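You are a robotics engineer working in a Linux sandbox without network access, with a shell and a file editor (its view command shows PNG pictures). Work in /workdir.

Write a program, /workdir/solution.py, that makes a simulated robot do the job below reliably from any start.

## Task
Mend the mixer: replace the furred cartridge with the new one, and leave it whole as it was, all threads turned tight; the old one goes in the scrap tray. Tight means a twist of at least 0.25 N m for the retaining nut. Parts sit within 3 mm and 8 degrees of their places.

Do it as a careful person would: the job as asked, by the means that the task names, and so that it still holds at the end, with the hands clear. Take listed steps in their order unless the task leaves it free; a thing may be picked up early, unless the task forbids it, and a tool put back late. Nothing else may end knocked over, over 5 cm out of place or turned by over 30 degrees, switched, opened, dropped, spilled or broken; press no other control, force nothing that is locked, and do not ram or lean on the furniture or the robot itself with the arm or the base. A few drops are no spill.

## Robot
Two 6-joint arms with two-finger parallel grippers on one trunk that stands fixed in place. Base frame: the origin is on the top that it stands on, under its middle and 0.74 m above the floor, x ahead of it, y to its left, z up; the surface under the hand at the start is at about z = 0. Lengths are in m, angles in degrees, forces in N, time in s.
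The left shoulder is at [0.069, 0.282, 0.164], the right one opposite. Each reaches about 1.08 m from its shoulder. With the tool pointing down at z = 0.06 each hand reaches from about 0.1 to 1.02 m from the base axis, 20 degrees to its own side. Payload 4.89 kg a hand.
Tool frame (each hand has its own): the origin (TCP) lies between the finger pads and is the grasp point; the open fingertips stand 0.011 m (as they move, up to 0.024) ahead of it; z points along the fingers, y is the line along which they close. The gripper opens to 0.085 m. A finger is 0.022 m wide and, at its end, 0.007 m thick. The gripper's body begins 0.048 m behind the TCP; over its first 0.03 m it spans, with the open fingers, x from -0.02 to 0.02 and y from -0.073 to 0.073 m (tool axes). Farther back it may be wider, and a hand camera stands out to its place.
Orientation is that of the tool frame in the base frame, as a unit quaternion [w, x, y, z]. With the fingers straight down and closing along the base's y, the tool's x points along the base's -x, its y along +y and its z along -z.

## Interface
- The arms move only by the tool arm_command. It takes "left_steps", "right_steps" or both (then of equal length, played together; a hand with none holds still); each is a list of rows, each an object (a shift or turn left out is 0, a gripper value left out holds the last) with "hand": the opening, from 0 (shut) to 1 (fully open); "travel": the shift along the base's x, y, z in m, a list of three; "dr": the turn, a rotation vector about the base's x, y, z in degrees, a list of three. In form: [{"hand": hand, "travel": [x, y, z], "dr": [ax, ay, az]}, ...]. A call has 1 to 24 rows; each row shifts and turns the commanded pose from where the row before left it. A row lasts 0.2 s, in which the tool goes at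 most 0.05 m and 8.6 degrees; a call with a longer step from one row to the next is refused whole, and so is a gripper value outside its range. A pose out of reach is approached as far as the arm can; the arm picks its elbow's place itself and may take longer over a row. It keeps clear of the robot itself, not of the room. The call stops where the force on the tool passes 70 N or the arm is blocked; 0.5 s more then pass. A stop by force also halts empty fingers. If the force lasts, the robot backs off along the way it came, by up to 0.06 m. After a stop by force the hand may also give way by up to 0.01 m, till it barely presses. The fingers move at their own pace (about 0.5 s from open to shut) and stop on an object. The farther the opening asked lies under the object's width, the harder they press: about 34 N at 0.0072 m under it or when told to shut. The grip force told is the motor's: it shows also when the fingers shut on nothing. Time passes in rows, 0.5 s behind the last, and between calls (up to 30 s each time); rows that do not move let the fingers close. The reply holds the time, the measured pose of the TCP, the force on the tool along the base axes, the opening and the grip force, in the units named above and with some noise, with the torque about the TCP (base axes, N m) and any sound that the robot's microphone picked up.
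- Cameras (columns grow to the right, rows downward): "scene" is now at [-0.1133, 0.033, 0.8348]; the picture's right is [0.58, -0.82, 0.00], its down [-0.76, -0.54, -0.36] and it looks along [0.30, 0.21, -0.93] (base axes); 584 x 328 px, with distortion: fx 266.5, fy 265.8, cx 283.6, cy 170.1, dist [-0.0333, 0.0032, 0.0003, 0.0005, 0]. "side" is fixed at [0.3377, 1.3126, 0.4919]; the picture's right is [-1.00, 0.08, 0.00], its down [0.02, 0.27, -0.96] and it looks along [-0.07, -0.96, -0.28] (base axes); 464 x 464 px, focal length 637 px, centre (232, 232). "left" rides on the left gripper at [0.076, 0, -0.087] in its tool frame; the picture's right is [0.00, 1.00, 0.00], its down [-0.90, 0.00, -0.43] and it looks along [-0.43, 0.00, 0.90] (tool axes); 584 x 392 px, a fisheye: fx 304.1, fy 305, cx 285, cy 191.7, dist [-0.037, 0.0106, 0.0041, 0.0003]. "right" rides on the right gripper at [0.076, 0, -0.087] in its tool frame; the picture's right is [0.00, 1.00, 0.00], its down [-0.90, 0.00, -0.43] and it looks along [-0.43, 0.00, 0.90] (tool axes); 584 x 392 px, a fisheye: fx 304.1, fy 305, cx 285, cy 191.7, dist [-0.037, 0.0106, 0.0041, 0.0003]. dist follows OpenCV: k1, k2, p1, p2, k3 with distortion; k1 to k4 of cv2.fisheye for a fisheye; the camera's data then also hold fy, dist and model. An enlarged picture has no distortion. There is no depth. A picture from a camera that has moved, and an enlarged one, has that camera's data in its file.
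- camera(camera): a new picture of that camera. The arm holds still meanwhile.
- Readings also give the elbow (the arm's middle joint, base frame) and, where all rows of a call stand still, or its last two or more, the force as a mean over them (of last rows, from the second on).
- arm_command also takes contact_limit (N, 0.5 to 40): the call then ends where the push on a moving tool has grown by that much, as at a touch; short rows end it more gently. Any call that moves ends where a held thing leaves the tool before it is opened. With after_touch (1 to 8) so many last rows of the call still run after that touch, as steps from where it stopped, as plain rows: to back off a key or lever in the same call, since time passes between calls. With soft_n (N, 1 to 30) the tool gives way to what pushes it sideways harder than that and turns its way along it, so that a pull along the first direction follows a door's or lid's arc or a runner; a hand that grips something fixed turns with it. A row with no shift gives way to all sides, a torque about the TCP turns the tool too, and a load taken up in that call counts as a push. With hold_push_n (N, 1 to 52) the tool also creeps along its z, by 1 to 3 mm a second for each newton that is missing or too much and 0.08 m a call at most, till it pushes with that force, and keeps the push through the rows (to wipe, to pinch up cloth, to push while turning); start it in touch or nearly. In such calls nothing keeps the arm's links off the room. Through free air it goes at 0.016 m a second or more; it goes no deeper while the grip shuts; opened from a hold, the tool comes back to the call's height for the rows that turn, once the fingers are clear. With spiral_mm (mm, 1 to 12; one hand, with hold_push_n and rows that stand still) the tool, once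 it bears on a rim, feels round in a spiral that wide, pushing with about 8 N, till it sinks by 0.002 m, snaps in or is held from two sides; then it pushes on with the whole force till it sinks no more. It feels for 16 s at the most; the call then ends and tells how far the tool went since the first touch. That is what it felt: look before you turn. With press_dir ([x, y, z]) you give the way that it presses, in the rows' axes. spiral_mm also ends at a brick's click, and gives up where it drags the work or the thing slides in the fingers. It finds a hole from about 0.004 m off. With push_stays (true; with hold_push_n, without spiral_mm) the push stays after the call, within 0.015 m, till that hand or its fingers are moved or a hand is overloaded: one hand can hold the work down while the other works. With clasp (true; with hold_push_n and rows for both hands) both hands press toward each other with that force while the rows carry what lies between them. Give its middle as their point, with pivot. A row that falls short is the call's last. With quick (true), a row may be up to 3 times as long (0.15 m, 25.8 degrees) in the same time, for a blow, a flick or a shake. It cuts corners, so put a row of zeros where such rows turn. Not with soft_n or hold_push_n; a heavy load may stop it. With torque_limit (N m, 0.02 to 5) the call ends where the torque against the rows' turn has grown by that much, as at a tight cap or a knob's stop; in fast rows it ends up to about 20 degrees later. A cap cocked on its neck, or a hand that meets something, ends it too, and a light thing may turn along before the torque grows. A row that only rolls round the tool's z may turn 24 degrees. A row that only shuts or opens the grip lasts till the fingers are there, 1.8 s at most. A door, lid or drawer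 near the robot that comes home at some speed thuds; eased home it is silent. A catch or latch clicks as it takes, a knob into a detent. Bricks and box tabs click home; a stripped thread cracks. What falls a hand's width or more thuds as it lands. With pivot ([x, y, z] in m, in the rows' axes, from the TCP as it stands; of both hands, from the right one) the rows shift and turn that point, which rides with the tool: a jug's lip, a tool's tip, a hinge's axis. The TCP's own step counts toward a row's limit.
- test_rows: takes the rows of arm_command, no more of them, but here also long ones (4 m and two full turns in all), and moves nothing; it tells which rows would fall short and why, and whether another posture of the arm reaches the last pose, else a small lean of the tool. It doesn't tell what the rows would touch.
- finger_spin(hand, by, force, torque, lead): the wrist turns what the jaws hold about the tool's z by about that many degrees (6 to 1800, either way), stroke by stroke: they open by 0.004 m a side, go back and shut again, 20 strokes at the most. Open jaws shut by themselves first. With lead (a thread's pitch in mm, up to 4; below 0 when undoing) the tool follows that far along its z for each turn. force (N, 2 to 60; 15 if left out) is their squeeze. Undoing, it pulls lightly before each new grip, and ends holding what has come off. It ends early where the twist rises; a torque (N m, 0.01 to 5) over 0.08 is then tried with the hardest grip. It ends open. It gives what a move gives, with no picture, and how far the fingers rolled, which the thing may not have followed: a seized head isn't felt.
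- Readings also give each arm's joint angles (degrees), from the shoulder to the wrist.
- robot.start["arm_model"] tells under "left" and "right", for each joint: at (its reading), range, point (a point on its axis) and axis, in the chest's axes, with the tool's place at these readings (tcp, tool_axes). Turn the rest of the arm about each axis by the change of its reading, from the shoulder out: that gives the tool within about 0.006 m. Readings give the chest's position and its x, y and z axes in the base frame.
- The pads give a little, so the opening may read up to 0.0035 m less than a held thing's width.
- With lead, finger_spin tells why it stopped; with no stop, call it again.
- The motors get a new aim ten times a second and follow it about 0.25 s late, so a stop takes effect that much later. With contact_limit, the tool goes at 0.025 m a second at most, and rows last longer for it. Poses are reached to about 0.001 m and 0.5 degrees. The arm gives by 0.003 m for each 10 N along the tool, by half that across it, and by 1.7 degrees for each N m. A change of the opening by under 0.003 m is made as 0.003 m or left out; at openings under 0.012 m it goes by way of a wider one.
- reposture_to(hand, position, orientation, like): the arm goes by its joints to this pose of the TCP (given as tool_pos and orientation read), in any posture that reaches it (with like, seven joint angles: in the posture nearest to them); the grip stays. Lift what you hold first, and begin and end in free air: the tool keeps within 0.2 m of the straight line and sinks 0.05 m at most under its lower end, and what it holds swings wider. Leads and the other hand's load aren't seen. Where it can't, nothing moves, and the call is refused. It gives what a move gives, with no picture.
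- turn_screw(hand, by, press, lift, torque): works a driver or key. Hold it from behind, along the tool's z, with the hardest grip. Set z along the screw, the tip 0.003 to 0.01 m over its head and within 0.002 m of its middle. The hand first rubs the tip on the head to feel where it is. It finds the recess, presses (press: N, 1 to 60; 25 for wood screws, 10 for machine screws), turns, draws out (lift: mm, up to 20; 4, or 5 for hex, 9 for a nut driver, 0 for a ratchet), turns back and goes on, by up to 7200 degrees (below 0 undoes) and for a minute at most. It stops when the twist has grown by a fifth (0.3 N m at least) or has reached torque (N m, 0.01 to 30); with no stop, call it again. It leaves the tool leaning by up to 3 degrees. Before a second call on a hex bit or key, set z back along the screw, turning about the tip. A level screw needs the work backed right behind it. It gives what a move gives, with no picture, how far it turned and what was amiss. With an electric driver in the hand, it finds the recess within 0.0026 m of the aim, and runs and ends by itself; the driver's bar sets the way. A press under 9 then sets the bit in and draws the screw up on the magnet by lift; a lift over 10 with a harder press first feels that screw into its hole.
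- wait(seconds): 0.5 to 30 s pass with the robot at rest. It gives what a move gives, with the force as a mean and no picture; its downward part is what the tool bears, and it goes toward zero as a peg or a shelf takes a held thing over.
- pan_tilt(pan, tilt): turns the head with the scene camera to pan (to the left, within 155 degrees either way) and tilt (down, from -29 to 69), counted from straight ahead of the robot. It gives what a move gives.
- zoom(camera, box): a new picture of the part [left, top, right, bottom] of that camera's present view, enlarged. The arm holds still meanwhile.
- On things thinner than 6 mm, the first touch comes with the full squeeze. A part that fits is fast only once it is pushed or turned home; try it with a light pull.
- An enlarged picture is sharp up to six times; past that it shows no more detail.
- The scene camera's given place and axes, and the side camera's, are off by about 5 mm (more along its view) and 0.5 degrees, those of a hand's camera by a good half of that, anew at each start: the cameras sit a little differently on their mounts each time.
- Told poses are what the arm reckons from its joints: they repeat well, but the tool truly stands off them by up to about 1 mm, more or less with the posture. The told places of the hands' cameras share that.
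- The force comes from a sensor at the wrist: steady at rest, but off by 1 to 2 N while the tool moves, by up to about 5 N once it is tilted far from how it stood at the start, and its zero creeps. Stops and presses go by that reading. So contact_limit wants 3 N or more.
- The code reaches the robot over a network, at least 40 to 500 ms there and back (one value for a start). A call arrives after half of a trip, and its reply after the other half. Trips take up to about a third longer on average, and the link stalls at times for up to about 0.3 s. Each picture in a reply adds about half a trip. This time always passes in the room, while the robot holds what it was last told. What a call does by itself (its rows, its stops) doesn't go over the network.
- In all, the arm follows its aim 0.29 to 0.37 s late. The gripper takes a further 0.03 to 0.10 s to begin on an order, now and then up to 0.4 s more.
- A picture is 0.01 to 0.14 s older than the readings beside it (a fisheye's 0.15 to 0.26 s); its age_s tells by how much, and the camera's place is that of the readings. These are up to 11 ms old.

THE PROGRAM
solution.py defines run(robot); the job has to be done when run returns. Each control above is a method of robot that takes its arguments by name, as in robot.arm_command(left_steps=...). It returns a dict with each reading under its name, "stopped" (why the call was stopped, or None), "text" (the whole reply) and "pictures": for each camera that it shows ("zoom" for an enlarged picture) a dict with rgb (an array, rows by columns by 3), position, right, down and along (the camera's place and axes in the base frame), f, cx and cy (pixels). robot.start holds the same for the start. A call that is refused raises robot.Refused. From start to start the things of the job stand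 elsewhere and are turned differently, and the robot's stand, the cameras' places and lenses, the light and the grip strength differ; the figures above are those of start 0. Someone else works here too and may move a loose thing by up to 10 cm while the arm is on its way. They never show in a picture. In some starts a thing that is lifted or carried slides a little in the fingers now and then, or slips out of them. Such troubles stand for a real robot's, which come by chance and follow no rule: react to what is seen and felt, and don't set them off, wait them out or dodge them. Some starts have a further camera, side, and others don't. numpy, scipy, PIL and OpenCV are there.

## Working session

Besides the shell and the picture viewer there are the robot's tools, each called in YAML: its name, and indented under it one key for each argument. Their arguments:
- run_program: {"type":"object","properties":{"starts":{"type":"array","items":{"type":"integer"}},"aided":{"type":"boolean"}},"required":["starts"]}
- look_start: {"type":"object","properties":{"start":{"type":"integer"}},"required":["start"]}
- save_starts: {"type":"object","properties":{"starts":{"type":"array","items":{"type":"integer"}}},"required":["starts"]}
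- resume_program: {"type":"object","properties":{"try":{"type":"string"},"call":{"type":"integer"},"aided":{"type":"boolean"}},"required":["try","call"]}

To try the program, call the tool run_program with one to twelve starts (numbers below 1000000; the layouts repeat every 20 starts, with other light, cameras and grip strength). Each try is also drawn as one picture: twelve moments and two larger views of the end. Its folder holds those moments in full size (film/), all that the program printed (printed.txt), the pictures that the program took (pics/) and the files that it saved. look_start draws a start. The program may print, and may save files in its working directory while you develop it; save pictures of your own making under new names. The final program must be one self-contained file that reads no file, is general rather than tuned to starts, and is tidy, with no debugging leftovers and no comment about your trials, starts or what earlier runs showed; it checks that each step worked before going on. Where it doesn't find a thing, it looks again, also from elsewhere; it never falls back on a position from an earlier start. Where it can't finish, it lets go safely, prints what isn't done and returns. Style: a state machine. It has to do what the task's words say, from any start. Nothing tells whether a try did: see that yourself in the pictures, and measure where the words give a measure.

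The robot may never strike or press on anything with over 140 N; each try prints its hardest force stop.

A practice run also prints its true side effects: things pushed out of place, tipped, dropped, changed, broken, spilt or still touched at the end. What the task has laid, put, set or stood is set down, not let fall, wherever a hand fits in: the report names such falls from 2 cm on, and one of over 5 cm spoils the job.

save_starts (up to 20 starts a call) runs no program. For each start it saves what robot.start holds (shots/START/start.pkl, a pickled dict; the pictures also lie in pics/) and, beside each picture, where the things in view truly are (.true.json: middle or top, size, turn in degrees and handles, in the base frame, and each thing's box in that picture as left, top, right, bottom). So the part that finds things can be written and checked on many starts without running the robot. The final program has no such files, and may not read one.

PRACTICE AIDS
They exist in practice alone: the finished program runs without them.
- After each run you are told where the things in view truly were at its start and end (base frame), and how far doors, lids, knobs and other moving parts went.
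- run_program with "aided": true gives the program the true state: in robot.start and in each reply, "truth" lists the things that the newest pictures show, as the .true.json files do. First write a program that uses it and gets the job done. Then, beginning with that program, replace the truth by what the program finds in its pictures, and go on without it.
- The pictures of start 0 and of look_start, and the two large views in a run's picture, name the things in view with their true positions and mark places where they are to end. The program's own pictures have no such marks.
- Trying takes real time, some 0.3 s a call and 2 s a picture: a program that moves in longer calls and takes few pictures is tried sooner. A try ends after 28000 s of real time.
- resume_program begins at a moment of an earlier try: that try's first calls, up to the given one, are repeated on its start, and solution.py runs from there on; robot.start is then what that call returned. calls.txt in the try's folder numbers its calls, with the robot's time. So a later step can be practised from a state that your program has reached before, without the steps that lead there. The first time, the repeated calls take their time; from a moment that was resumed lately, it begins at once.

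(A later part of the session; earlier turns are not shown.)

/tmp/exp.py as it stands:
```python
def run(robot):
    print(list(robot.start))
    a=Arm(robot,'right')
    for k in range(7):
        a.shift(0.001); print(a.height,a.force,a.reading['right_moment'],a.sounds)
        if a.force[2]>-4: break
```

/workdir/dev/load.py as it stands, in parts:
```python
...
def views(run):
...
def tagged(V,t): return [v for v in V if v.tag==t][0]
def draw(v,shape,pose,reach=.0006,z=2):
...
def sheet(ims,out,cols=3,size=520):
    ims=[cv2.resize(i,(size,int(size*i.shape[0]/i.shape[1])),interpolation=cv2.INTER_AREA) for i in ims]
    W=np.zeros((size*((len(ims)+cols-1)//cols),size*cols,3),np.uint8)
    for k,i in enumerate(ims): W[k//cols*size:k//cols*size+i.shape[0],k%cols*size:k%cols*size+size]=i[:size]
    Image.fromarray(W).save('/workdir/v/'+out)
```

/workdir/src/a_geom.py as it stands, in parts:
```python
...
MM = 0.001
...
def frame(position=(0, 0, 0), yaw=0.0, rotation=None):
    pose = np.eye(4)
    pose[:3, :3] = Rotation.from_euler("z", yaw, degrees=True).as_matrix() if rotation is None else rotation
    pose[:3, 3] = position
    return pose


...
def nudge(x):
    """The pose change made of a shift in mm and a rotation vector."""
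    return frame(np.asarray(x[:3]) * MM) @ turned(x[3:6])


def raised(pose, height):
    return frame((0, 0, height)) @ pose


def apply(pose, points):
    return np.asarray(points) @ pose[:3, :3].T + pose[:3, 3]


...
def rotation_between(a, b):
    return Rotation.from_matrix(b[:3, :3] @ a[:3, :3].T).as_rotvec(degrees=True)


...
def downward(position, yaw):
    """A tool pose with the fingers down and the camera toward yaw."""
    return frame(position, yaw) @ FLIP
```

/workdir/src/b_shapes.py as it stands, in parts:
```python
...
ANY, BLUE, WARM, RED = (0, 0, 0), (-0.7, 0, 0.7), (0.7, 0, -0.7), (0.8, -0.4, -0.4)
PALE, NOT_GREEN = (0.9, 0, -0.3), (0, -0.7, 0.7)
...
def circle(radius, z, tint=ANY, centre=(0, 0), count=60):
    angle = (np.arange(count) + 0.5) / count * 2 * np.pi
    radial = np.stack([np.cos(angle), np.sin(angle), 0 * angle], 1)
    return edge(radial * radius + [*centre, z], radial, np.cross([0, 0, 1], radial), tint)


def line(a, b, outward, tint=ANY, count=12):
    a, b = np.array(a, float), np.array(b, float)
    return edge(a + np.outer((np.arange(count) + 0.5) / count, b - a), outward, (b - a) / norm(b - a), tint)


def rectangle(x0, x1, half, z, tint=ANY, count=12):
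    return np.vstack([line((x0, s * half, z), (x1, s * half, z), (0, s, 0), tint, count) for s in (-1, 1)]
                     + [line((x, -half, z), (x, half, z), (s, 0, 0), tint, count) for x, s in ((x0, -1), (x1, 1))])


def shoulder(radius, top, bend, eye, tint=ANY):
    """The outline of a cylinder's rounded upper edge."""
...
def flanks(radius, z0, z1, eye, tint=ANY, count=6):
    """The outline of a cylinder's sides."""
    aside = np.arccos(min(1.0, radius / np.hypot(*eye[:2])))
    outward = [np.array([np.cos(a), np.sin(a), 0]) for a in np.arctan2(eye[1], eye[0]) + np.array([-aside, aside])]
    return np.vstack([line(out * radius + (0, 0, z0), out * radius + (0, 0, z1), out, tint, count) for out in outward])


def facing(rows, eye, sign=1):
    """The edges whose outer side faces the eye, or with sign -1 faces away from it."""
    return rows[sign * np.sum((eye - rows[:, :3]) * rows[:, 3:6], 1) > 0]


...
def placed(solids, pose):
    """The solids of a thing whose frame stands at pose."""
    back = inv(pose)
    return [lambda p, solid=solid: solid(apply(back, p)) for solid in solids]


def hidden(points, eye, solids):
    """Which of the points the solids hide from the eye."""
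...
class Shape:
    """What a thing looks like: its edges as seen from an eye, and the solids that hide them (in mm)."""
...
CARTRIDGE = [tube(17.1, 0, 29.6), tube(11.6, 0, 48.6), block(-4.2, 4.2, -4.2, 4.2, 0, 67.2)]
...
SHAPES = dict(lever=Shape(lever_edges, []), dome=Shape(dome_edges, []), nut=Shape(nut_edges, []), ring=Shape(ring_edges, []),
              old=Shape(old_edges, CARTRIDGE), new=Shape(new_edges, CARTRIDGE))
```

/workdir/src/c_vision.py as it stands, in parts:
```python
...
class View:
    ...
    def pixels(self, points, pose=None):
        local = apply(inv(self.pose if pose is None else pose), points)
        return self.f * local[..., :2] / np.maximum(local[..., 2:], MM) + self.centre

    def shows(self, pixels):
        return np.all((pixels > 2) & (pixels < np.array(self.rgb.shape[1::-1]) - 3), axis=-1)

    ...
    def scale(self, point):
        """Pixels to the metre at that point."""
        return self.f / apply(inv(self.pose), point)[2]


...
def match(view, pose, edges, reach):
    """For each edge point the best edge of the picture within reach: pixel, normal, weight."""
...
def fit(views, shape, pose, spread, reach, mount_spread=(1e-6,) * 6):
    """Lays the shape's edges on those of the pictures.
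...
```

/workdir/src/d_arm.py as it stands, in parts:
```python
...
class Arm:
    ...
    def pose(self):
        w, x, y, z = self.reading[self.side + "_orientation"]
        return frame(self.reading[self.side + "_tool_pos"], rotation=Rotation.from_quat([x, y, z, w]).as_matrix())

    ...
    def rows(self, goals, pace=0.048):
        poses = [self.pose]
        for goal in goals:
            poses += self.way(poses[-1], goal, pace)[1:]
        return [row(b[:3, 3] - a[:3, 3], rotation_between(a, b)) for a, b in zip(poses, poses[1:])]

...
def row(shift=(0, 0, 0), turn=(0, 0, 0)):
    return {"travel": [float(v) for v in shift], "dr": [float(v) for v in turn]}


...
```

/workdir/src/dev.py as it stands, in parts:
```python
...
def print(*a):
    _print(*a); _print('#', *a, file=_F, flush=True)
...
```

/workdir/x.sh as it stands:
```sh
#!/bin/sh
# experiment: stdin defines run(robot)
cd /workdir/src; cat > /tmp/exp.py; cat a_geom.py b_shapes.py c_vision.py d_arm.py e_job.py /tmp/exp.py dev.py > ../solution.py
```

```bash
cd /workdir; cat > lg.sh <<'E'
#!/bin/sh
# compact log of a run: lg.sh run [pattern]
grep '^#' /workdir/runs/$1/trace.txt | grep -v '^#   mixer 1.0' | sed 's/^# *//; s/  */ /g; s/\[ /[/g; s/ \]/]/g' | awk '/^==/{printf "\n"} {printf "%s | ", $0} END{print ""}' | cut -c1-${2:-600}
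E
chmod +x lg.sh; ./lg.sh 024_start0; ./lg.sh 024_start2; ./lg.sh 024_start7;  ./lg.sh 024_start1
```

```text
survey [0.7 0.76 0.49 0.97 0.86] [0.2349 0.1038] 122 | cal 0.94 [2.9 -0.2 4.4] [-0.08 0.04 -0.08] [0.2468 0.105 0.] 121.4 | 
== lever off 24.4 | seated 0.99 [0.18 -0.09 0.99] [-0. 0.3 0.1] | pull -5.8 0.1763 [] | pull -8.2 0.1763 [] | pull -10.7 0.1763 [] | pull -13.2 0.1763 [] | pull -15.4 0.1763 [] | pull -0.9 0.184 ['pop'] | held 0.86 [0.82 -1.13 1.04] [-0.6 -1.2 0.5] | laid [0.396 0.02 0.] [0.2 0. 0.6] | 
== dome off 54.1 | seated 0.9 [0.03 -0.03 1.19] [-0.3 -0.3 -0.] | pull -4.6 0.144 ['pop', 'snap'] | pull -11.2 0.144 ['pop', 'snap'] | pull -14.9 0.1441 ['pop', 'snap'] | pull -18.3 0.1441 ['pop', 'snap'] | pull 0.4 0.1515 ['pop', 'snap', 'pop'] | held 0.98 [-0.11 -0.26 1.43] [0.1 0.1 0.] | laid [0.408 0.104 0.] [-0.5 0.9 1.6] | 
== nut off 83.6 | seated 0.95 [0.15 0.07 0.76] [0.1 0.3 0.] | held 0.99 [-0.79 0.12 -1.23] [0.4 0.1 -0.] | laid [0.476 0.052 0.] [-0.5 -0. -0.1] | 
== ring off 148.1 | seated 0.62 [0.17 0.04 0.49] [-0. 0. -0.] | held 0.89 [-0.09 0.16 -0.43] [0.1 0.2 -0.] | laid [0.448 -0.048 0.] [-0.2 0.4 -0.1] | 
== old cartridge off 168.9 | seated 0.91 [-0.49 0.02 0.42] [-0. 0.2 0.3] | scrap 0.96 [0.308 -0.1] [0.304 -0.1] | held 0.82 [-1.1 -0.12 -0.19] [0.1 0.3 3.5] | laid [0.308 -0.1 0.004] [-0.1 -0.2 0.5] | 
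== new cartridge on 193.2 | loose 0.84 0.9 [271.8 379.2 4.] -176.7 | loose 0.87 0.94 [272. 379.1 4.] -176.7 | held 0.9 [0.02 0.24 0.23] [0.1 0.3 -0.] | seat True [0.1 -0. 0.6] [0.4 -0.1 1.6] | seated 0.94 [-0.05 -0.3 0.47] [0. 0.2 -0.5] | 
== ring on 219.3 | loose 0.95 0.9 [447.9 -47.2 0.] -179.5 | held 0.82 [0.17 -0.04 -0.57] [0.1 0.5 0.] | seat True [-0.4 -0.5 -0.1] [0.3 0.4 1.6] | seated 0.47 [0.76 0.24 1.37] [-0. 0.3 -0.] | 
== nut on 242.2 | loose 0.87 0.96 [475.6 51.9 0.] -179.5 | held 0.96 [0.23 0.09 -0.38] [0.4 -0.3 0.] | seat True [-0.2 -0.4 4.2] [0.5 0.4 1.5] | screwed 288 False 0.06 [-0.3 -4.3 1.4] | screwed 576 False 0.03 [0.6 -0.3 1.8] | screwed 864 False 0.05 [0.7 -2.7 1.1] | screwed 1085 True -0.25 [0.3 -0.1 1.] | seated 0.91 [0.09 0.03 0.04] [0.2 -0. 0.] | 
== dome on 313.9 | loose 0.85 0.73 [408.5 104.7 0.] -179.8 | held 0.95 [1.94 -0.2 0.94] [0. -0.1 -0.] | seat True [-0.1 0.2 2.8] [0.5 -0.2 1.6] | pressed ['snap'] [-1.9 -3.9 18.4] 116.6 | seated 0.92 [-0.02 0.05 1.27] [-0.1 -0.3 0.] | 
== lever on 347.4 | loose 0.92 0.89 [397. 20. -0.] 179.7 | mixer 0.77 [0.09 0.07 0.25] 0.02 | held 0.98 [2.71 -0.15 1.9] [-0.1 -1.6 -0.1] | seat True [-0.3 0.6 16.9] [0.1 0.6 1.4] | seat True [-0.8 1.1 16.4] [0.2 1.7 0.4] | seat True [-0.6 1.1 16.2] [-0.8 2.4 1.] | seat True [0.2 0.1 17.9] [-0.4 0.4 1.1] | !! Trouble('the lever does not go on') | the lever does not go on | 
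== lever on 375.9 | mixer 0.74 [-0.09 -0.03 0.03] -0.02 | held 0.98 [0.1 -0.06 0.11] [-0.1 -0. -0.] | seat True [0.5 -0.2 18.2] [0.3 0.8 1.3] | seat True [0.4 -0. 18.2] [0.1 0.5 1.7] | seat True [0.4 0.1 17.9] [-0.2 0.6 1.] | seat True [-0.7 1.4 15.8] [-0.2 1.3 0.6] | !! Trouble('the lever does not go on') | the lever does not go on | 
== lever on 392.4 | mixer 0.77 [0.12 0.11 0.08] 0.01 | held 0.98 [0.1 0.02 0.07] [0. -0.3 -0.] | seat True [0.7 -0.2 18.3] [0.7 0.2 2.1] | seat True [0.8 -0.1 18.3] [0. -0.1 1.4] | seat True [0.9 -0. 18.3] [0. -0.4 1.6] | seat True [0.8 -0.1 18.1] [-0.2 0.7 1.4] | !! Trouble('the lever does not go on') | the lever does not go on | Traceback (most recent call last): | <run_path>.Trouble: the lever does not go on | 
survey [0.69 0.89 0.58 0.96 0.86] [0.2515 0.1307] 168 | cal 0.93 [-1.8 3. -1.1] [-0.15 -0.22 -0.06] [0.2521 0.1327 -0.] 167.5 | 
== lever off 21.0 | seated 0.99 [0.05 -0.11 0.55] [-0.3 0.5 0.2] | pull -5.7 0.1774 [] | pull -12.1 0.1774 [] | pull -15.4 0.1774 [] | pull -18.8 0.1774 [] | pull -22.1 0.1774 [] | rock -1.9 0.1869 ['pop'] | held 0.99 [2.14 -0.62 2.11] [-0.2 -1.1 0.8] | laid [0.384 0.252 0.] [0.6 0. 2.1] | 
== dome off 48.0 | seated 0.95 [-0.19 -0.07 1.15] [0.3 -0.3 0.] | pull -5.4 0.1436 [] | pull -10.1 0.1436 [] | pull -0.4 0.1487 ['pop'] | held 0.89 [0.25 0.6 1.13] [0.2 0. 0.] | laid [0.388 0.076 0.] [0.2 0.2 1.3] | 
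== nut off 70.6 | seated 0.91 [-0.01 0.04 -0.4] [-0. 0.1 0.] | held 0.94 [0.3 0.07 -0.44] [0.2 -0.3 0.] | laid [0.432 0.152 0.] [0.2 0.2 0.1] | 
== ring off 130.3 | seated 0.4 [-0.13 -0.11 0.22] [0. -0.2 0.] | held 0.89 [-0.31 -0.12 -0.28] [0.1 0.1 -0.] | laid [0.42 -0.004 0.] [0.6 -0.1 0.] | 
== old cartridge off 147.9 | seated 0.73 [-0.18 -0.11 0.52] [-0.1 -0.1 0.6] | scrap 0.98 [0.32 -0.116] [0.328 -0.12] | held 0.83 [-0.47 -0.38 0.36] [0. 0.1 0.] | laid [0.32 -0.116 0.004] [0.4 0.3 0.3] | 
== new cartridge on 169.0 | loose 0.85 0.82 [259.5 360.4 4.] -145.2 | loose 0.85 0.94 [259.6 360.4 4.] -145.5 | held 0.8 [-0.02 0.05 0.17] [0.1 0. -0.1] | seat True [-0. 0.1 0.2] [-0.2 0.3 0.8] | seated 0.96 [0.2 -0.09 0.65] [-0. 0.3 -0.1] | 
== ring on 192.9 | loose 0.85 0.66 [420.4 -4. 0.] -179.6 | held 0.71 [-0.13 0.16 -0.44] [0. -0. 0.] | seat True [0.5 0.6 -0.] [0. 0.4 0.8] | seated 0.39 [0.15 -0.48 0.23] [0.2 0. -0.] | 
== nut on 213.3 | loose 0.86 0.94 [432.2 151.8 0.] -179.8 | held 0.94 [-0.1 0.04 -0.38] [0.3 -0.2 0.] | seat True [-0.2 0.3 4.3] [-0.3 0.2 0.8] | screwed 288 False -0.03 [2.4 4.9 0.5] | screwed 576 False 0.03 [-0.3 0.2 3.2] | screwed 864 False 0.01 [-0.5 0.7 3.6] | screwed 1084 True -0.49 [-1.7 -0.3 2.5] | seated 0.87 [-0.06 0.08 -0.3] [0.2 0.1 0.] | 
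== dome on 280.9 | loose 0.82 0.77 [389. 76.2 0.] -179.6 | held 0.97 [0.8 -0.2 1.38] [-0.3 -0. 0.] | seat True [-0.3 0.2 2.7] [-0.3 0.3 1.] | pressed ['snap'] [-2. -2.4 12.4] 116.9 | seated 0.95 [-0.06 0.08 1.18] [0.2 -0.2 0.] | 
== lever on 307.9 | loose 0.91 0.91 [386.5 252. -0.] 179.7 | mixer 0.76 [0.01 -0.13 0.28] 0.0 | held 0.98 [1.82 0.24 1.66] [0.3 -1.2 0.5] | seat True [0.6 -0.1 18.1] [-0.1 0.2 0.6] | seat True [0.5 -0.2 17.9] [0. 0. 0.4] | seat True [0.5 0.1 18.1] [0.1 -0.1 0.4] | seat True [0.5 0.1 17.9] [0.3 0. 0.3] | !! Trouble('the lever does not go on') | the lever does not go on | 
== lever on 331.7 | mixer 0.78 [0.02 -0.01 -0.08] -0.0 | held 1.0 [0.19 -0.03 0.16] [-0. -0.3 -0.] | seat True [0.4 0.2 18.4] [-0.1 0.1 0.6] | seat True [0.2 0.1 18.3] [-0.1 0.5 0.3] | seat True [0.2 0.2 18.3] [-0.3 -0.1 0.9] | seat True [0.2 0.2 18.5] [0.1 -0.2 0.4] | !! Trouble('the lever does not go on') | the lever does not go on | 
== lever on 346.2 | mixer 0.78 [0.06 0.21 0.13] 0.02 | held 1.0 [0.11 0. 0.1] [-0. -0.3 0.] | seat True [0.4 0.3 18.1] [-0.1 0.2 0.8] | seat True [0.4 0.4 18.2] [0. 0. 0.7] | seat True [0.5 0.6 18.2] [0. 0. 0.4] | seat True [0.5 0.5 18.2] [0. 0. 0.6] | !! Trouble('the lever does not go on') | the lever does not go on | Traceback (most recent call last): | <run_path>.Trouble: the lever does not go on | 
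survey [0.74 0.77 0.51 0.95 0.86] [0.2586 0.0483] 175 | cal 0.95 [1.2 2. 2.5] [-0.09 -0.06 -0.03] [0.248 0.0559 0.] 174.8 | 
== lever off 22.5 | seated 0.96 [0.02 -0.04 0.46] [0.1 0.4 -0.5] | pull -9.0 0.1759 [] | pull -15.8 0.1759 [] | pull -19.3 0.1759 [] | pull -22.1 0.176 [] | rock 0.0 0.1825 ['pop'] | held 0.85 [0.26 -0.03 0.18] [0.1 -0.2 -0.6] | laid [0.348 0.188 0.] [-0.2 0.3 -0.3] | 
== dome off 50.3 | seated 0.91 [-0.18 -0.06 0.85] [0.1 -0.3 0.] | pull -6.5 0.1435 ['pop', 'snap'] | pull -13.2 0.1435 ['pop', 'snap'] | pull -16.4 0.1435 ['pop', 'snap'] | pull -19.6 0.1435 ['pop', 'snap'] | pull 0.6 0.1507 ['pop', 'snap', 'pop'] | held 0.94 [0.29 0.34 0.86] [-0.1 -0. 0.] | laid [0.4 -0.02 0.] [0.4 0.3 1.3] | 
== nut off 77.7 | seated 0.93 [-0.12 0.02 -0.3] [0.1 0.1 0.] | held 0.94 [-0.12 0.02 -0.44] [0.2 0.4 -0.] | laid [0.412 0.128 0.] [0.3 0.6 -0.5] | 
== ring off 141.3 | seated 0.7 [-0.06 -0.1 0.6] [-0. -0. 0.] | held 0.89 [0.01 0.07 -0.28] [0. 0.1 -0.] | laid [0.448 0.052 0.] [-0.3 0.4 -0.7] | 
== old cartridge off 160.3 | seated 0.71 [-0.28 -0.12 0.25] [-0.1 -0. 0.8] | scrap 0.96 [0.312 -0.148] [0.328 -0.152] | held 0.81 [-0.66 -0.44 -0.11] [-0.2 0.2 0.] | laid [0.312 -0.148 0.004] [0.3 -0.5 0.3] | 
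== new cartridge on 181.9 | loose 0.69 0.83 [281. 403.5 4.] -165.2 | loose 0.88 0.92 [280.9 403.4 4.] -165.2 | held 0.77 [-0.08 -0.08 -0.58] [0.2 0.1 0.4] | seat True [0.6 0.1 0.2] [0.5 0.2 1.2] | seated 0.97 [-0.25 -0.13 0.57] [-0. 0.1 -0.1] | 
== ring on 207.4 | loose 0.94 0.92 [447.3 52. -0.] -179.9 | held 0.78 [-0.53 0.03 -0.42] [-0.1 0.3 -0.] | seat True [-0.4 0.7 -0.1] [1.4 0.8 1.4] | seated 0.44 [0.67 -0.79 1.05] [0.2 0.3 -0.] | 
== nut on 228.6 | loose 0.87 0.95 [412.2 128.7 -0.] 179.9 | held 0.92 [0.25 -0.07 -0.91] [-0.1 0.1 -0.] | seat True [-0.5 -0.2 4.2] [0.5 1. 1.] | screwed 288 False 0.04 [1.3 0.4 0.6] | screwed 575 False 0.04 [0. -0.1 1.5] | screwed 863 False 0.05 [-0.2 1.6 0.7] | screwed 1084 True -0.35 [-0.8 0.6 0.3] | seated 0.9 [0.07 0.13 -0.22] [0.2 0.1 0.] | 
== dome on 298.6 | loose 0.1 0.1 [411.5 -4.6 0.] -179.9 | !! Trouble('the dome is not where it was') | the dome is not where it was | 
== dome on 301.4 | loose 0.73 0.52 [388.4 42.9 -0.] -180.0 | Traceback (most recent call last): | RuntimeError: lost | 
survey [0.76 0.94 0.58 0.96 0.87] [0.2584 0.0065] 176 | cal 0.97 [0.5 2.3 -8.6] [-0.43 0.2 0.08] [0.2566 0.0063 -0.] 176.4 | 
== lever off 27.4 | seated 0.94 [0.05 0.12 0.54] [0.1 0.6 -0.9] | pull -6.8 0.1765 [] | pull -9.0 0.1765 [] | pull -11.4 0.1765 [] | pull -14.7 0.1765 [] | pull -17.1 0.1765 [] | pull -1.6 0.1844 ['pop'] | held 0.97 [2.54 -0.34 1.97] [-0.1 -1.3 0.4] | laid [0.444 -0.06 0.] [-0.7 -0. 2.4] | 
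== dome off 58.6 | seated 0.96 [-0.04 0.09 1.15] [0. -0.2 0.] | pull -5.3 0.1443 [] | pull -10.2 0.1444 [] | pull -11.8 0.1442 [] | pull -0.7 0.1502 ['pop'] | held 0.9 [0.02 0.44 1.24] [-0. 0.1 0.] | laid [0.424 0.012 0.] [0. -0.3 1.3] | 
== nut off 87.5 | seated 0.9 [0. 0.12 -0.34] [-0.1 0.1 0.] | held 0.96 [-0.24 -0.09 -0.72] [-0.1 0.2 0.] | laid [0.512 -0.008 0.] [0.6 0.2 -0.5] | 
== ring off 156.9 | seated 0.62 [0.04 0.03 0.04] [-0.1 -0. -0.] | held 0.9 [0.16 0.3 -0.27] [-0. 0.1 -0.] | laid [0.36 -0.144 0.] [-0.5 0.8 0.2] | 
== old cartridge off 179.2 | seated 0.79 [-0.23 0.07 0.41] [-0.1 -0. 0.7] | scrap 0.97 [0.248 -0.312] [0.256 -0.312] | !! Trouble('the right arm fell short') | the right arm fell short | 
== old cartridge off 197.5 | scrap 0.97 [0.248 -0.312] [0.248 -0.312] | !! Trouble('the right arm fell short') | the right arm fell short | 
== old cartridge off 201.3 | scrap 0.97 [0.248 -0.312] [0.248 -0.312] | !! Trouble('the right arm fell short') | the right arm fell short | ~~~~~~~^^ | <run_path>.Trouble: the right arm fell short | 
```

```bash
cd /workdir; grep -A14 'scrap 0.97 \[ 0.248 -0.312\] \[ 0.256' runs/024_start1/trace.txt | cut -c1-330; python3 - <<'E'
import pickle,numpy as np
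L=pickle.load(open('runs/024_start1/views.pkl','rb'))
for m in L[-2:]: print(m['tag'],m['reading']['right_joint angles'],m['reading']['right_tool_pos'],m['reading']['right_elbow'], m['reading'].get('heard'))
S=pickle.load(open('shots/1/start.pkl','rb'))
print(S['arm_model']['right'])
import glob,json
for n in range(20):
    T=json.load(open(glob.glob(f'shots/{n}/pics/*scene.true.json')[0])); T=T if isinstance(T,list) else T.get('things',T)
    print(n,[(t['name'][:9],t['centre'][:2]) for t in T if t['name'] in('scrap tray','dome cover','new cartridge')])
E
```

```text
#   scrap 0.97 [ 0.248 -0.312] [ 0.256 -0.312]
 112 arm_com r n=4 d=[ -38.4   -0.6 -105.1] r=[-0.2  0.3  0.1]   -> t=197.5 p=[0.25, -0.3126, 0.1021] j6=-8.0 F=[0.1, -0.8, 0.1] M=[0.12, 0.02, 0.03] w=0.024 g=29.9
        >> right hand out of reach, approached as far as the arm can: row 3 (row 3: the arm would meet the robot's body; short by 0.008 m and 0.0 degrees)
        true furred cartridge [0.25, -0.312, 0.079] yaw -90.0 tilt 0
# !! Trouble('the right arm fell short')
# the right arm fell short
# == old cartridge off 197.5
 113 arm_com r n=4 d=[28.   0.6 97.9] r=[ 0.2 -0.1  0.1]   -> t=199.2 p=[0.278, -0.3114, 0.2003] j6=-7.6 F=[0.0, -0.4, -0.6] M=[0.04, 0.0, 0.0] w=0.024 g=29.6
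        true furred cartridge [0.277, -0.311, 0.177] yaw -90.0 tilt 1
 114 zoom camera=right box=[120.46   0.   418.8  241.77]
#   scrap 0.97 [ 0.248 -0.312] [ 0.248 -0.312]
 115 arm_com r n=4 d=[ -30.5   -0.6 -104.8] r=[-0.3  0.3 -0.5]   -> t=201.3 p=[0.25, -0.3116, 0.1024] j6=-7.7 F=[0.5, -0.8, 0.0] M=[0.1, 0.06, 0.01] w=0.024 g=29.4
        >> right hand out of reach, approached as far as the arm can: row 3 (row 3: the arm would meet the robot's body; short by 0.008 m and 0.0 degrees)
        true furred cartridge [0.25, -0.312, 0.08] yaw -90.0 tilt 0
# !! Trouble('the right arm fell short')
scrap [-7.3, -42.7, 0.0, 137.7, 94.9, 89.7, -7.6] [0.278, -0.3114, 0.2003] [-0.2252, -0.3768, 0.4771] None
scrap [-7.5, -42.5, 0.0, 137.5, 94.6, 89.8, -7.4] [0.2779, -0.3124, 0.201] [-0.224, -0.375, 0.4771] None
{'at': [2.46, -7.02, 0.0, 94.29, 87.26, 90.0, 2.45], 'range': [[-170.0, 170.0], [-95.0, 112.0], [0.0, 0.0], [2.0, 164.0], [-66.0, 273.0], [-170.0, 170.0], [-175.0, 175.0]], 'point': [[0.06, -0.42, 0.0], [0.0541, -0.2821, 0.0], [0.0541, -0.2821, 0.0], [0.0078, -0.4152, 0.4219], [0.399, -0.3984, 0.4405], [0.3936, -0.2715, 0.4405], [0.4935, -0.2672, 0.3405]], 'axis': [[0.0, 0.0, 1.0], [-0.0429, 0.9991, 0.0], [0.0, 0.0, 0.0], [-0.0429, 0.9991, 0.0], [0.0429, -0.9991, 0.0], [-0.9991, -0.0429, 0.0002], [-0.0002, -0.0001, -1.0]], 'slides': [False, False, False, False, False, False, False], 'tcp': [0.4934, -0.2673, 0.1985], 'tool_axes': [[-1.0, -0.0002, 0.0002], [-0.0002, 1.0, -0.0001], [-0.0002, -0.0001, -1.0]]}
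0 [('new cartr', [0.27, 0.379]), ('dome cove', [0.246, 0.104]), ('scrap tra', [0.308, -0.1])]
1 [('new cartr', [0.205, 0.232]), ('dome cove', [0.257, 0.007]), ('scrap tra', [0.25, -0.311])]
2 [('new cartr', [0.26, 0.36]), ('dome cove', [0.253, 0.133]), ('scrap tra', [0.321, -0.116])]
3 [('new cartr', [0.313, 0.3]), ('dome cove', [0.201, 0.055]), ('scrap tra', [0.32, -0.199])]
4 [('new cartr', [0.302, 0.371]), ('dome cove', [0.279, 0.058]), ('scrap tra', [0.326, -0.187])]
5 [('new cartr', [0.308, 0.402]), ('dome cove', [0.223, 0.095])]
6 [('new cartr', [0.256, 0.309]), ('dome cove', [0.244, -0.014]), ('scrap tra', [0.363, -0.214])]
7 [('new cartr', [0.281, 0.402]), ('dome cove', [0.247, 0.055]), ('scrap tra', [0.309, -0.146])]
8 [('new cartr', [0.269, 0.339]), ('dome cove', [0.215, 0.13])]
9 [('new cartr', [0.278, 0.386]), ('dome cove', [0.221, 0.133])]
10 [('new cartr', [0.235, 0.283]), ('dome cove', [0.208, 0.045])]
11 [('new cartr', [0.275, 0.292]), ('dome cove', [0.24, 0.056]), ('scrap tra', [0.372, -0.158])]
12 [('new cartr', [0.267, 0.355]), ('dome cove', [0.26, 0.064]), ('scrap tra', [0.332, -0.163])]
13 [('new cartr', [0.313, 0.37]), ('dome cove', [0.235, 0.089]), ('scrap tra', [0.306, -0.173])]
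14 [('new cartr', [0.27, 0.292]), ('dome cove', [0.266, 0.071]), ('scrap tra', [0.347, -0.141])]
15 [('new cartr', [0.275, 0.291]), ('dome cove', [0.233, -0.029])]
16 [('new cartr', [0.322, 0.308]), ('dome cove', [0.207, 0.079]), ('scrap tra', [0.307, -0.173])]
17 [('new cartr', [0.298, 0.361]), ('dome cove', [0.234, 0.057]), ('scrap tra', [0.362, -0.216])]
18 [('new cartr', [0.273, 0.375]), ('dome cove', [0.26, 0.127])]
19 [('new cartr', [0.317, 0.392]), ('dome cove', [0.228, 0.205])]
```

```bash
cd /workdir; ./x.sh <<'E'
def run(robot):
    a=Arm(robot,'right')
    for x,y in [(0.25,-0.312),(0.27,-0.30),(0.22,-0.31),(0.2,-0.2),(0.12,-0.15),(0.15,0.0),(0.2,0.1),(0.1,0.25),(0.35,0.42),(0.35,0.5),(0.6,0.3)]:
      for z in (0.06,):
        s=''
        for yaw in range(0,360,45):
            g=downward((x,y,z),yaw)
            r=robot.test_rows(right_steps=a.rows([raised(g,0.1),g],pace=0.2)[:24])
            s+=' ok' if 'short' not in r['text'] else ' --'
        print(x,y,z,s)
    print(r); print(robot.test_rows(right_steps=[row((0,0,.01))]))
    g=downward((.2,-.35,.05),180);print(robot.test_rows(right_steps=[row(g[:3,3]-a.pose[:3,3])]))
    print(robot.test_rows(right_steps=[row((0,0,0),(0,0,170))]))
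E
```

```text
(no output)
```

resume_program:
  try: "runs/024_start1"
  call: 111
  aided: true

```text
start 1: the program ran to its end; ended at 224 s after 93 calls; force stops 0; side effects: mx worn is still touched; picture: runs/025_start1/film.png
truly, at the start (base frame, m): guest room mixer middle [0.233, 0.008, 0.064], turned -94.0 degrees; new cartridge middle [0.205, 0.232, 0.038], turned -98.0 degrees; dome cover middle [0.257, 0.007, 0.131], turned -94.0 degrees; tap lever middle [0.223, 0.009, 0.167], turned -94.0 degrees; scrap top [0.25, -0.311, 0.004], turned -85.0 degrees; plant bay light switch middle [0.41, -0.555, 0.344], turned to 18.0 degrees (shut 0.0, open 18.0); mixer leaflet middle [0.497, 0.277, 0.133], turned -90.0 degrees; scrap tray middle [0.25, -0.311, 0.015], turned -85.0 degrees
truly, at the end (base frame, m): guest room mixer middle [0.233, 0.007, 0.064], turned -94.0 degrees; new cartridge middle [0.205, 0.232, 0.038], turned -98.0 degrees; thrust ring middle [0.36, -0.143, 0.004], turned -90.0 degrees; retaining nut middle [0.513, -0.008, 0.011], turned 152.0 degrees; dome cover middle [0.424, 0.012, 0.016], turned -90.0 degrees; tap lever middle [0.412, -0.06, 0.016], turned -90.0 degrees; furred cartridge middle [0.285, -0.311, 0.178], turned -90.0 degrees; scrap top [0.25, -0.311, 0.004], turned -85.0 degrees; scrap tray middle [0.25, -0.311, 0.015], turned -85.0 degrees; tape carton middle [0.21, -0.46, 0.021], turned -79.0 degrees; plant bay light switch middle [0.41, -0.555, 0.344], turned to 18.0 degrees (shut 0.0, open 18.0); shampoo miniature middle [-0.05, -0.36, 0.009], turned -91.0 degrees; fire extinguisher middle [0.549, -0.391, -0.03], turned 180.0 degrees
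truly, parts that move: plant bay light switch turns from 0 (shut) to 18 (open) degrees: 18 at the start, 18 to 18 on the way, 18 at the end
'turns', 'axis': [0.0, 1.0, 0.0], 'pivot': [0.416, -0.555, 0.343], 'now': 18.0, 'shut_open': [0.0, 18.0]}, {'name': 'shampoo miniature', 'centre': [-0.05, -0.36, 0.009], 'size': [0.064, 0.032, 0.017], 'yaw': -91.0, 'tilt': 0, 'foot_top_z': [0.0, 0.017]}, {'name': 'fire extinguisher', 'centre': [0.549, -0.391, -0.03], 'size': [0.198, 0.166, 0.507], 'yaw': 180.0, 'tilt': 0, 'foot_top_z': [-0.284, 0.223], 'handles': [[0.495, -0.383, 0.151]]}], 'pictures': {}}
{'stopped': None, 'text': 'every row is in reach', 'every row is in reach': '', 'truth': [{'name': 'guest room mixer', 'centre': [0.233, 0.007, 0.064], 'size': [0.15, 0.188, 0.127], 'yaw': -94.0, 'tilt': 0, 'foot_top_z': [0.0, 0.127]}, {'name': 'new cartridge', 'centre': [0.205, 0.232, 0.038], 'size': [0.035, 0.037, 0.068], 'yaw': -98.0, 'tilt': 0, 'foot_top_z': [0.004, 0.072]}, {'name': 'thrust ring', 'centre': [0.36, -0.143, 0.004], 'size': [0.033, 0.033, 0.008], 'yaw': -90.0, 'tilt': 0, 'foot_top_z': [0.0, 0.008]}, {'name': 'retaining nut', 'centre': [0.513, -0.008, 0.011], 'size': [0.047, 0.047, 0.022], 'yaw': 152.0, 'tilt': 0, 'foot_top_z': [0.0, 0.022]}, {'name': 'dome cover', 'centre': [0.424, 0.012, 0.016], 'size': [0.052, 0.052, 0.032], 'yaw': -90.0, 'tilt': 0, 'foot_top_z': [0.0, 0.033]}, {'name': 'tap lever', 'centre': [0.412, -0.06, 0.016], 'size': [0.048, 0.116, 0.032], 'yaw': -90.0, 'tilt': 0, 'foot_top_z': [0.0, 0.032]}, {'name': 'furred cartridge', 'centre': [0.285, -0.311, 0.178], 'size': [0.035, 0.037, 0.068], 'yaw': -90.0, 'tilt': 1, 'foot_top_z': [0.144, 0.212]}, {'name': 'scrap', 'top': [0.25, -0.311, 0.004], 'size': [0.124, 0.114], 'yaw': -85.0}, {'name': 'scrap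 tray', 'centre': [0.25, -0.311, 0.015], 'size': [0.13, 0.12, 0.03], 'yaw': -85.0, 'tilt': 0, 'foot_top_z': [0.0, 0.03]}, {'name': 'tape carton', 'centre': [0.21, -0.46, 0.021], 'size': [0.06, 0.058, 0.042], 'yaw': -79.0, 'tilt': 0, 'foot_top_z': [0.0, 0.042]}, {'name': 'plant bay light switch', 'centre': [0.41, -0.555, 0.344], 'handles': [[0.406, -0.555, 0.346]], 'moves': 'turns', 'axis': [0.0, 1.0, 0.0], 'pivot': [0.416, -0.555, 0.343], 'now': 18.0, 'shut_open': [0.0, 18.0]}, {'name': 'shampoo miniature', 'centre': [-0.05, -0.36, 0.009], 'size': [0.064, 0.032, 0.017], 'yaw': -91.0, 'tilt': 0, 'foot_top_z': [0.0, 0.017]}, {'name': 'fire extinguisher', 'centre': [0.549, -0.391, -0.03], 'size': [0.198, 0.166, 0.507], 'yaw': 180.0, 'tilt': 0, 'foot_top_z': [-0.284, 0.223], 'handles': [[0.495, -0.383, 0.151]]}], 'pictures': {}}
```

```bash
cd /workdir; grep -v truth runs/025_start1/printed.txt | cut -c1-200; grep '>>' runs/025_start1/trace.txt | sed 's/[0-9.]\+/N/g' | sort | uniq -c | sort -rn | head -12 | cut -c1-330
```

```text
0.25 -0.312 0.06  ok ok ok ok -- ok ok ok
0.27 -0.3 0.06  ok ok ok ok ok ok ok ok
0.22 -0.31 0.06  -- -- -- -- -- -- -- --
0.2 -0.2 0.06  ok ok ok ok ok ok ok ok
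0.12 -0.15 0.06  ok ok ok ok ok ok ok ok
0.15 0.0 0.06  ok ok ok ok ok ok ok ok
0.2 0.1 0.06  ok ok ok ok ok ok ok ok
0.1 0.25 0.06  ok ok ok ok ok ok ok ok
0.35 0.42 0.06  ok ok ok ok ok ok ok ok
0.35 0.5 0.06  -- ok -- -- -- -- -- --
0.6 0.3 0.06  -- -- -- -- -- -- -- --
     66         >> every row is in reach
      7         >> right hand would fall short: row N (row N: joint N at its end (N is at the shoulder); short by N m and N degrees; another posture of the arm reaches the last pose)
      5         >> right hand would fall short: row N (row N: the arm would meet the robot's body; short by N m and N degrees; no clear posture reaches the last pose from here; it does with the tool turned by [-N
      4         >> right hand would fall short: row N (row N: the arm would meet the robot's body; short by N m and N degrees; no clear posture reaches the last pose from here; it does with the tool turned by [-
      3         >> right hand would fall short: row N, N (row N: joint N at its end (N is at the shoulder); short by N m and N degrees; no clear posture reaches the last pose from here; it does with the tool turne
      2         >> right hand would fall short: row N, N, N (row N: joint N at its end (N is at the shoulder); short by N m and N degrees; no clear posture reaches the last pose from here; it does with the too
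      2         >> right hand would fall short: row N, N (row N: joint N at its end (N is at the shoulder); short by N m and N degrees; no clear posture reaches the last pose from here; it does with the tool tu
      1         >> right hand would fall short: row N, N (row N: joint N at its end (N is at the shoulder); short by N m and N degrees; no clear posture reaches the last pose from here)
      1         >> right hand would fall short: row N (row N: the arm would meet the robot's body; short by N m and N degrees; no clear posture reaches the last pose from here; it does with the tool turned by [N
```

```bash
cd /workdir/dev; cat > t3.py <<'E'
from load import *
ims=[]
for r in ('024_start0','024_start2'):
    V=views(r)
    H=[v for v in V if v.tag=='held lever']
    v=H[1];ims.append(draw(v,SHAPES['lever'],v.meta['guess']))
    v=tagged(V,'seated lever');ims.append(draw(v,SHAPES['lever'],v.meta['seat']))
    v=tagged(V,'seated ring');ims.append(draw(v,SHAPES['ring'],v.meta['seat']))
sheet(ims,'t3.png',3,600)
E
python3 t3.py
```

```text
(no output)
```

View /workdir/v/t3.png

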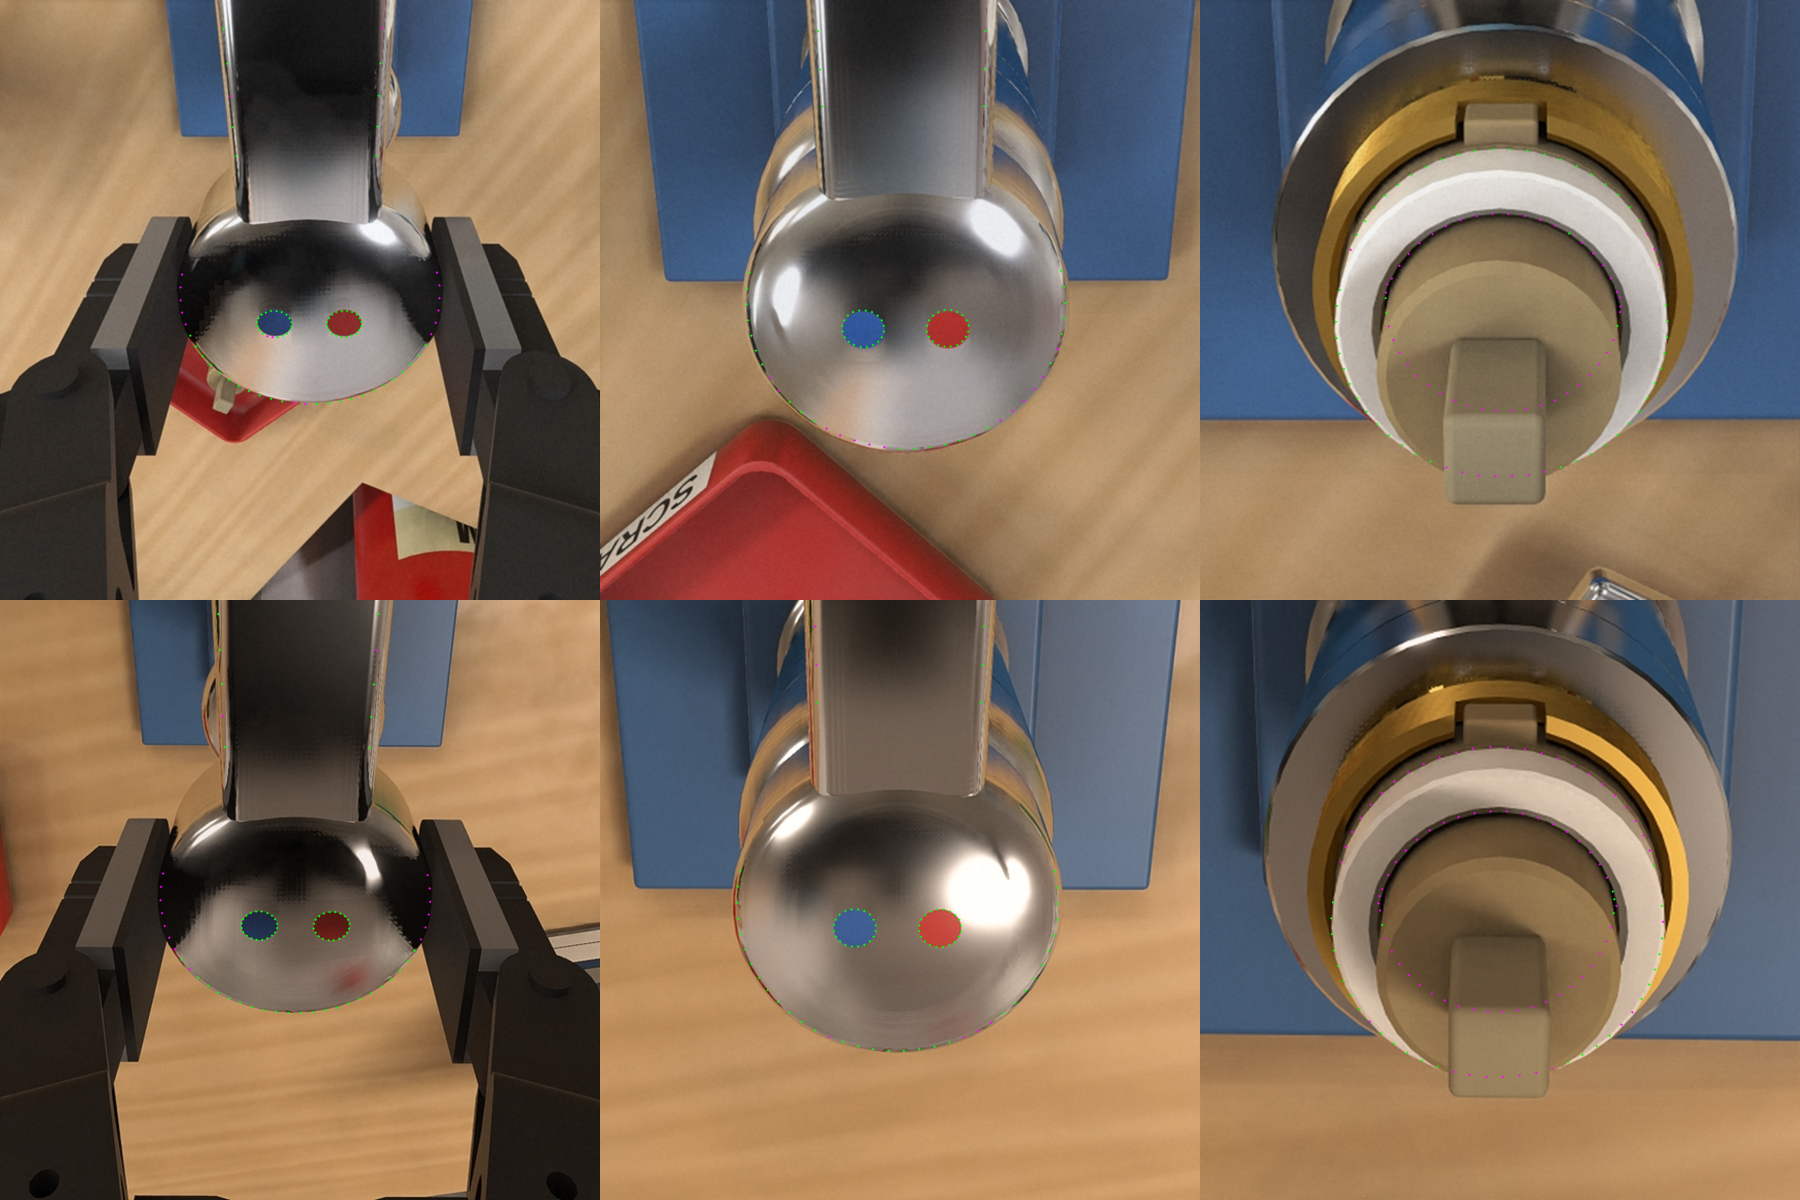

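```bash
cd /workdir/dev; cat > geo4.py <<'E'
from load import *
from scipy.optimize import least_squares
from scipy.sparse import lil_matrix
RUNS=sys.argv[2].split(',')
VV=[views(r) for r in RUNS]
def M_ring(g): return Shape(lambda e:[facing(circle(g['r'],g['z']),e,-1),facing(circle(g['r'],g['z0']),e),facing(circle(g['ri'],g['zi'],count=48),e),facing(circle(g['ri'],g['zi0'],count=48),e,-1)],[])
def M_nut(g): return Shape(lambda e:[facing(circle(g['r'],g['z']),e,-1),facing(circle(g['r'],g['z0']),e),circle(g['ri'],g['zi'],count=48)],[])
def M_dome(g): return Shape(lambda e:[shoulder(g['r'],g['z'],g['b'],e),facing(circle(g['r0'],g['z0']),e),circle(g['ri'],g['zi'],count=60),flanks(g['r0'],2,20,e)],[])
def M_lever(g): return Shape(lambda e:[shoulder(g['r'],g['z'],g['b'],e),circle(g['dr'],g['dz'],BLUE,(0,g['dy']),20),circle(g['dr'],g['dz'],RED,(0,-g['dy']),20)],[])
def M_old(g): return Shape(lambda e:[facing(circle(g['r'],g['z']),e,-1),facing(circle(g['r'],g['z0']),e),circle(g['n'],g['nz'],count=48),rectangle(-g['s'],g['s'],g['s'],g['sz'],count=4)],CARTRIDGE)
def M_new(g): return Shape(lambda e:[circle(g['r'],g['z'],NOT_GREEN),circle(g['n0'],g['z'],PALE,count=48),circle(g['n'],g['nz'],count=48),rectangle(-g['s'],g['s'],g['s'],g['sz'],count=6),
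   line((19.5,-3,g['lz']),(19.5,3,g['lz']),(1,0,0),PALE,8),*[line((19,s*g['lw'],23),(19,s*g['lw'],26),(0,s,0),PALE,6) for s in (-1,1)]],CARTRIDGE)
P=dict(ring=(M_ring,dict(r=17,z=7.9,z0=.8,ri=12.5,zi=7.7,zi0=1.2)),nut=(M_nut,dict(r=23.35,z=22.3,z0=.6,ri=13,zi=22.6)),
 dome=(M_dome,dict(r=26.4,r0=26.4,z=34,b=11,z0=.1,ri=13.5,zi=33)),lever=(M_lever,dict(r=24,z=25.3,b=8,dz=25.3,dy=6,dr=3)),old=(M_old,dict(r=17.5,z=30,z0=.3,n=12,nz=49,s=4.5,sz=67.8)),
 new=(M_new,dict(r=17.5,z=30.1,n0=12,n=12,nz=49.4,s=4.5,sz=67.8,lz=22,lw=3.87)))
ims=[]
for name in sys.argv[1].split(','):
    M,G=P[name];keys=list(G);items=[]
    for V in VV:
        lastheld=None
        for i,v in enumerate(V):
            t=v.tag.split()
            if len(t)<2 or t[1]!=name: continue
            if t[0]=='seated':
                if name not in('old','new','lever'): v.blinds+=placed(SHAPES['new'].solids,frame((0,0,.099-v.meta['seat'][2,3]))@v.meta['seat'])
                items.append((v,v.meta['seat'],(.3,.3,.3,.1,.1,.5) if name!='ring' else (.6,.6,.3,.1,.1,.1)))
            if t[0]=='loose' and norm((v.meta['pose']-v.meta['around'])[:2,3])<.004: items.append((v,v.meta['pose'],(1,1,.2,.1,.1,1)))
            if t[0]=='held' and 'guess' in v.meta and not any(u.tag==v.tag for u in V[max(0,i-3):i]): items.append((v,v.meta['guess'],(.5,.5,.4,.2,.3,1)))
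    n=len(items);k=len(keys)
    x=np.r_[[G[q] for q in keys],np.zeros(6*n)].astype(float);x0=x.copy();sig=np.r_[[1.5]*k,np.concatenate([i[2] for i in items])]
    for reach in (.0015,.001,.0008,.0006,.0006):
        sh=M(dict(zip(keys,x)));H=np.diag(sig**-2);b=(x-x0)/sig**2;qs=[]
        for j,(v,base,_) in enumerate(items):
            sl=np.r_[np.arange(k),k+6*j+np.arange(6)];y=x[sl];pose=base@nudge(y[k:])
            eye=apply(inv(pose),v.pose[:3,3]);E=np.vstack(sh.edges(eye/MM))*np.repeat([MM,1,1,1],3)
            vis=~(hidden(E[:,:3],eye,sh.solids)|hidden(apply(pose,E[:,:3]),v.pose[:3,3],v.blinds))&v.shows(v.pixels(apply(pose,E[:,:3])))
            q,nn,w=match(v,pose,E,reach)
            def res(y):
                F=np.vstack(M(dict(zip(keys,y))).edges(eye/MM))[:,:3]*MM
                if len(F)!=len(E): return None
                return np.sum((v.pixels(apply(base@nudge(y[k:]),F))-q)*nn,1)/v.scale(pose[:3,3])/MM
            r=res(y);J=np.stack([(lambda a:(a-r)/1e-4 if a is not None else 0*r)(res(y+1e-4*u)) for u in np.eye(len(y))],1)
            W=w*vis/(1+(r/(350*reach))**2)**2*20/vis.sum()/.1**2
            H[np.ix_(sl,sl)]+=J.T@(W[:,None]*J);b[sl]+=J.T@(W*r);qs.append(np.sum((w>0)&vis&(abs(r)<.35))/vis.sum())
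        x=x-np.linalg.solve(H,b)
    print(name,{q:round(v,2) for q,v in zip(keys,x.tolist())})
    sh=M(dict(zip(keys,x)))
    for kind in ('seated','loose','held'):
        D=[]
        for j,(v,base,_) in enumerate(items):
            if v.tag.startswith(kind):
                sp={'seated':(.3,.3,3,.5,.5,3),'loose':(2,2,.01,.01,.01,6),'held':(2,2,2,2,2,3)}[kind]
                p,q,_=fit([v],sh,base,sp,.002);d=inv(base)@p;D.append(np.r_[d[:3,3]*1000,rotation_between(np.eye(4),d),q])
        if D: print('  ',kind,len(D),np.mean(D,0).round(2),np.std(D,0).round(2),'minq',np.min(D,0)[-1].round(2))
E
python3 geo4.py lever,dome,nut,ring,old,new 022_start0,022_start7,024_start0,024_start1,024_start2,024_start7
```

```text
lever {'r': 23.97, 'z': 24.7, 'b': 6.82, 'dz': 25.19, 'dy': 5.99, 'dr': 2.94}
   seated 6 [-0.02 -0.05  0.07 -0.05  0.1  -0.03  0.95] [0.05 0.04 0.16 0.1  0.16 0.02 0.02] minq 0.92
   loose 2 [ 0.04 -0.02 -0.   -0.   -0.   -0.47  0.86] [0.   0.01 0.   0.   0.   0.   0.01] minq 0.86
   held 6 [ 0.34 -0.26  0.2   0.1  -0.23 -0.2   0.99] [0.24 0.45 0.32 0.4  0.35 0.49 0.01] minq 0.97
dome {'r': 26.46, 'r0': 26.46, 'z': 36.02, 'b': 12.54, 'z0': 0.12, 'ri': 13.48, 'zi': 33.63}
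   seated 8 [ 0.01  0.02  0.24  0.04 -0.29  0.    0.93] [0.1  0.06 0.15 0.13 0.05 0.   0.02] minq 0.88
   loose 2 [ 0.56  0.01  0.    0.   -0.   -0.01  0.93] [0.03 0.02 0.   0.   0.   0.01 0.03] minq 0.9
   held 6 [ 0.2   0.13 -0.17 -0.    0.19 -0.    0.93] [0.67 0.35 0.17 0.15 0.05 0.   0.03] minq 0.88
nut {'r': 23.39, 'z': 22.41, 'z0': 0.66, 'ri': 13.05, 'zi': 22.65}
   seated 8 [0.   0.07 0.23 0.09 0.08 0.   0.92] [0.1  0.04 0.45 0.1  0.1  0.   0.02] minq 0.88
   loose 3 [-0.24 -0.01  0.    0.    0.   -0.02  0.94] [0.01 0.01 0.   0.   0.   0.01 0.03] minq 0.92
   held 7 [-0.01  0.04 -0.2   0.22 -0.11  0.    0.95] [0.34 0.07 0.31 0.19 0.25 0.   0.01] minq 0.94Traceback (most recent call last):
  File "/workdir/dev/geo4.py", line 27, in <module>
    if t[0]=='loose' and norm((v.meta['pose']-v.meta['around'])[:2,3])<.004: items.append((v,v.meta['pose'],(1,1,.2,.1,.1,1)))
                                              ~~~~~~^^^^^^^^^^
KeyError: 'around'
```

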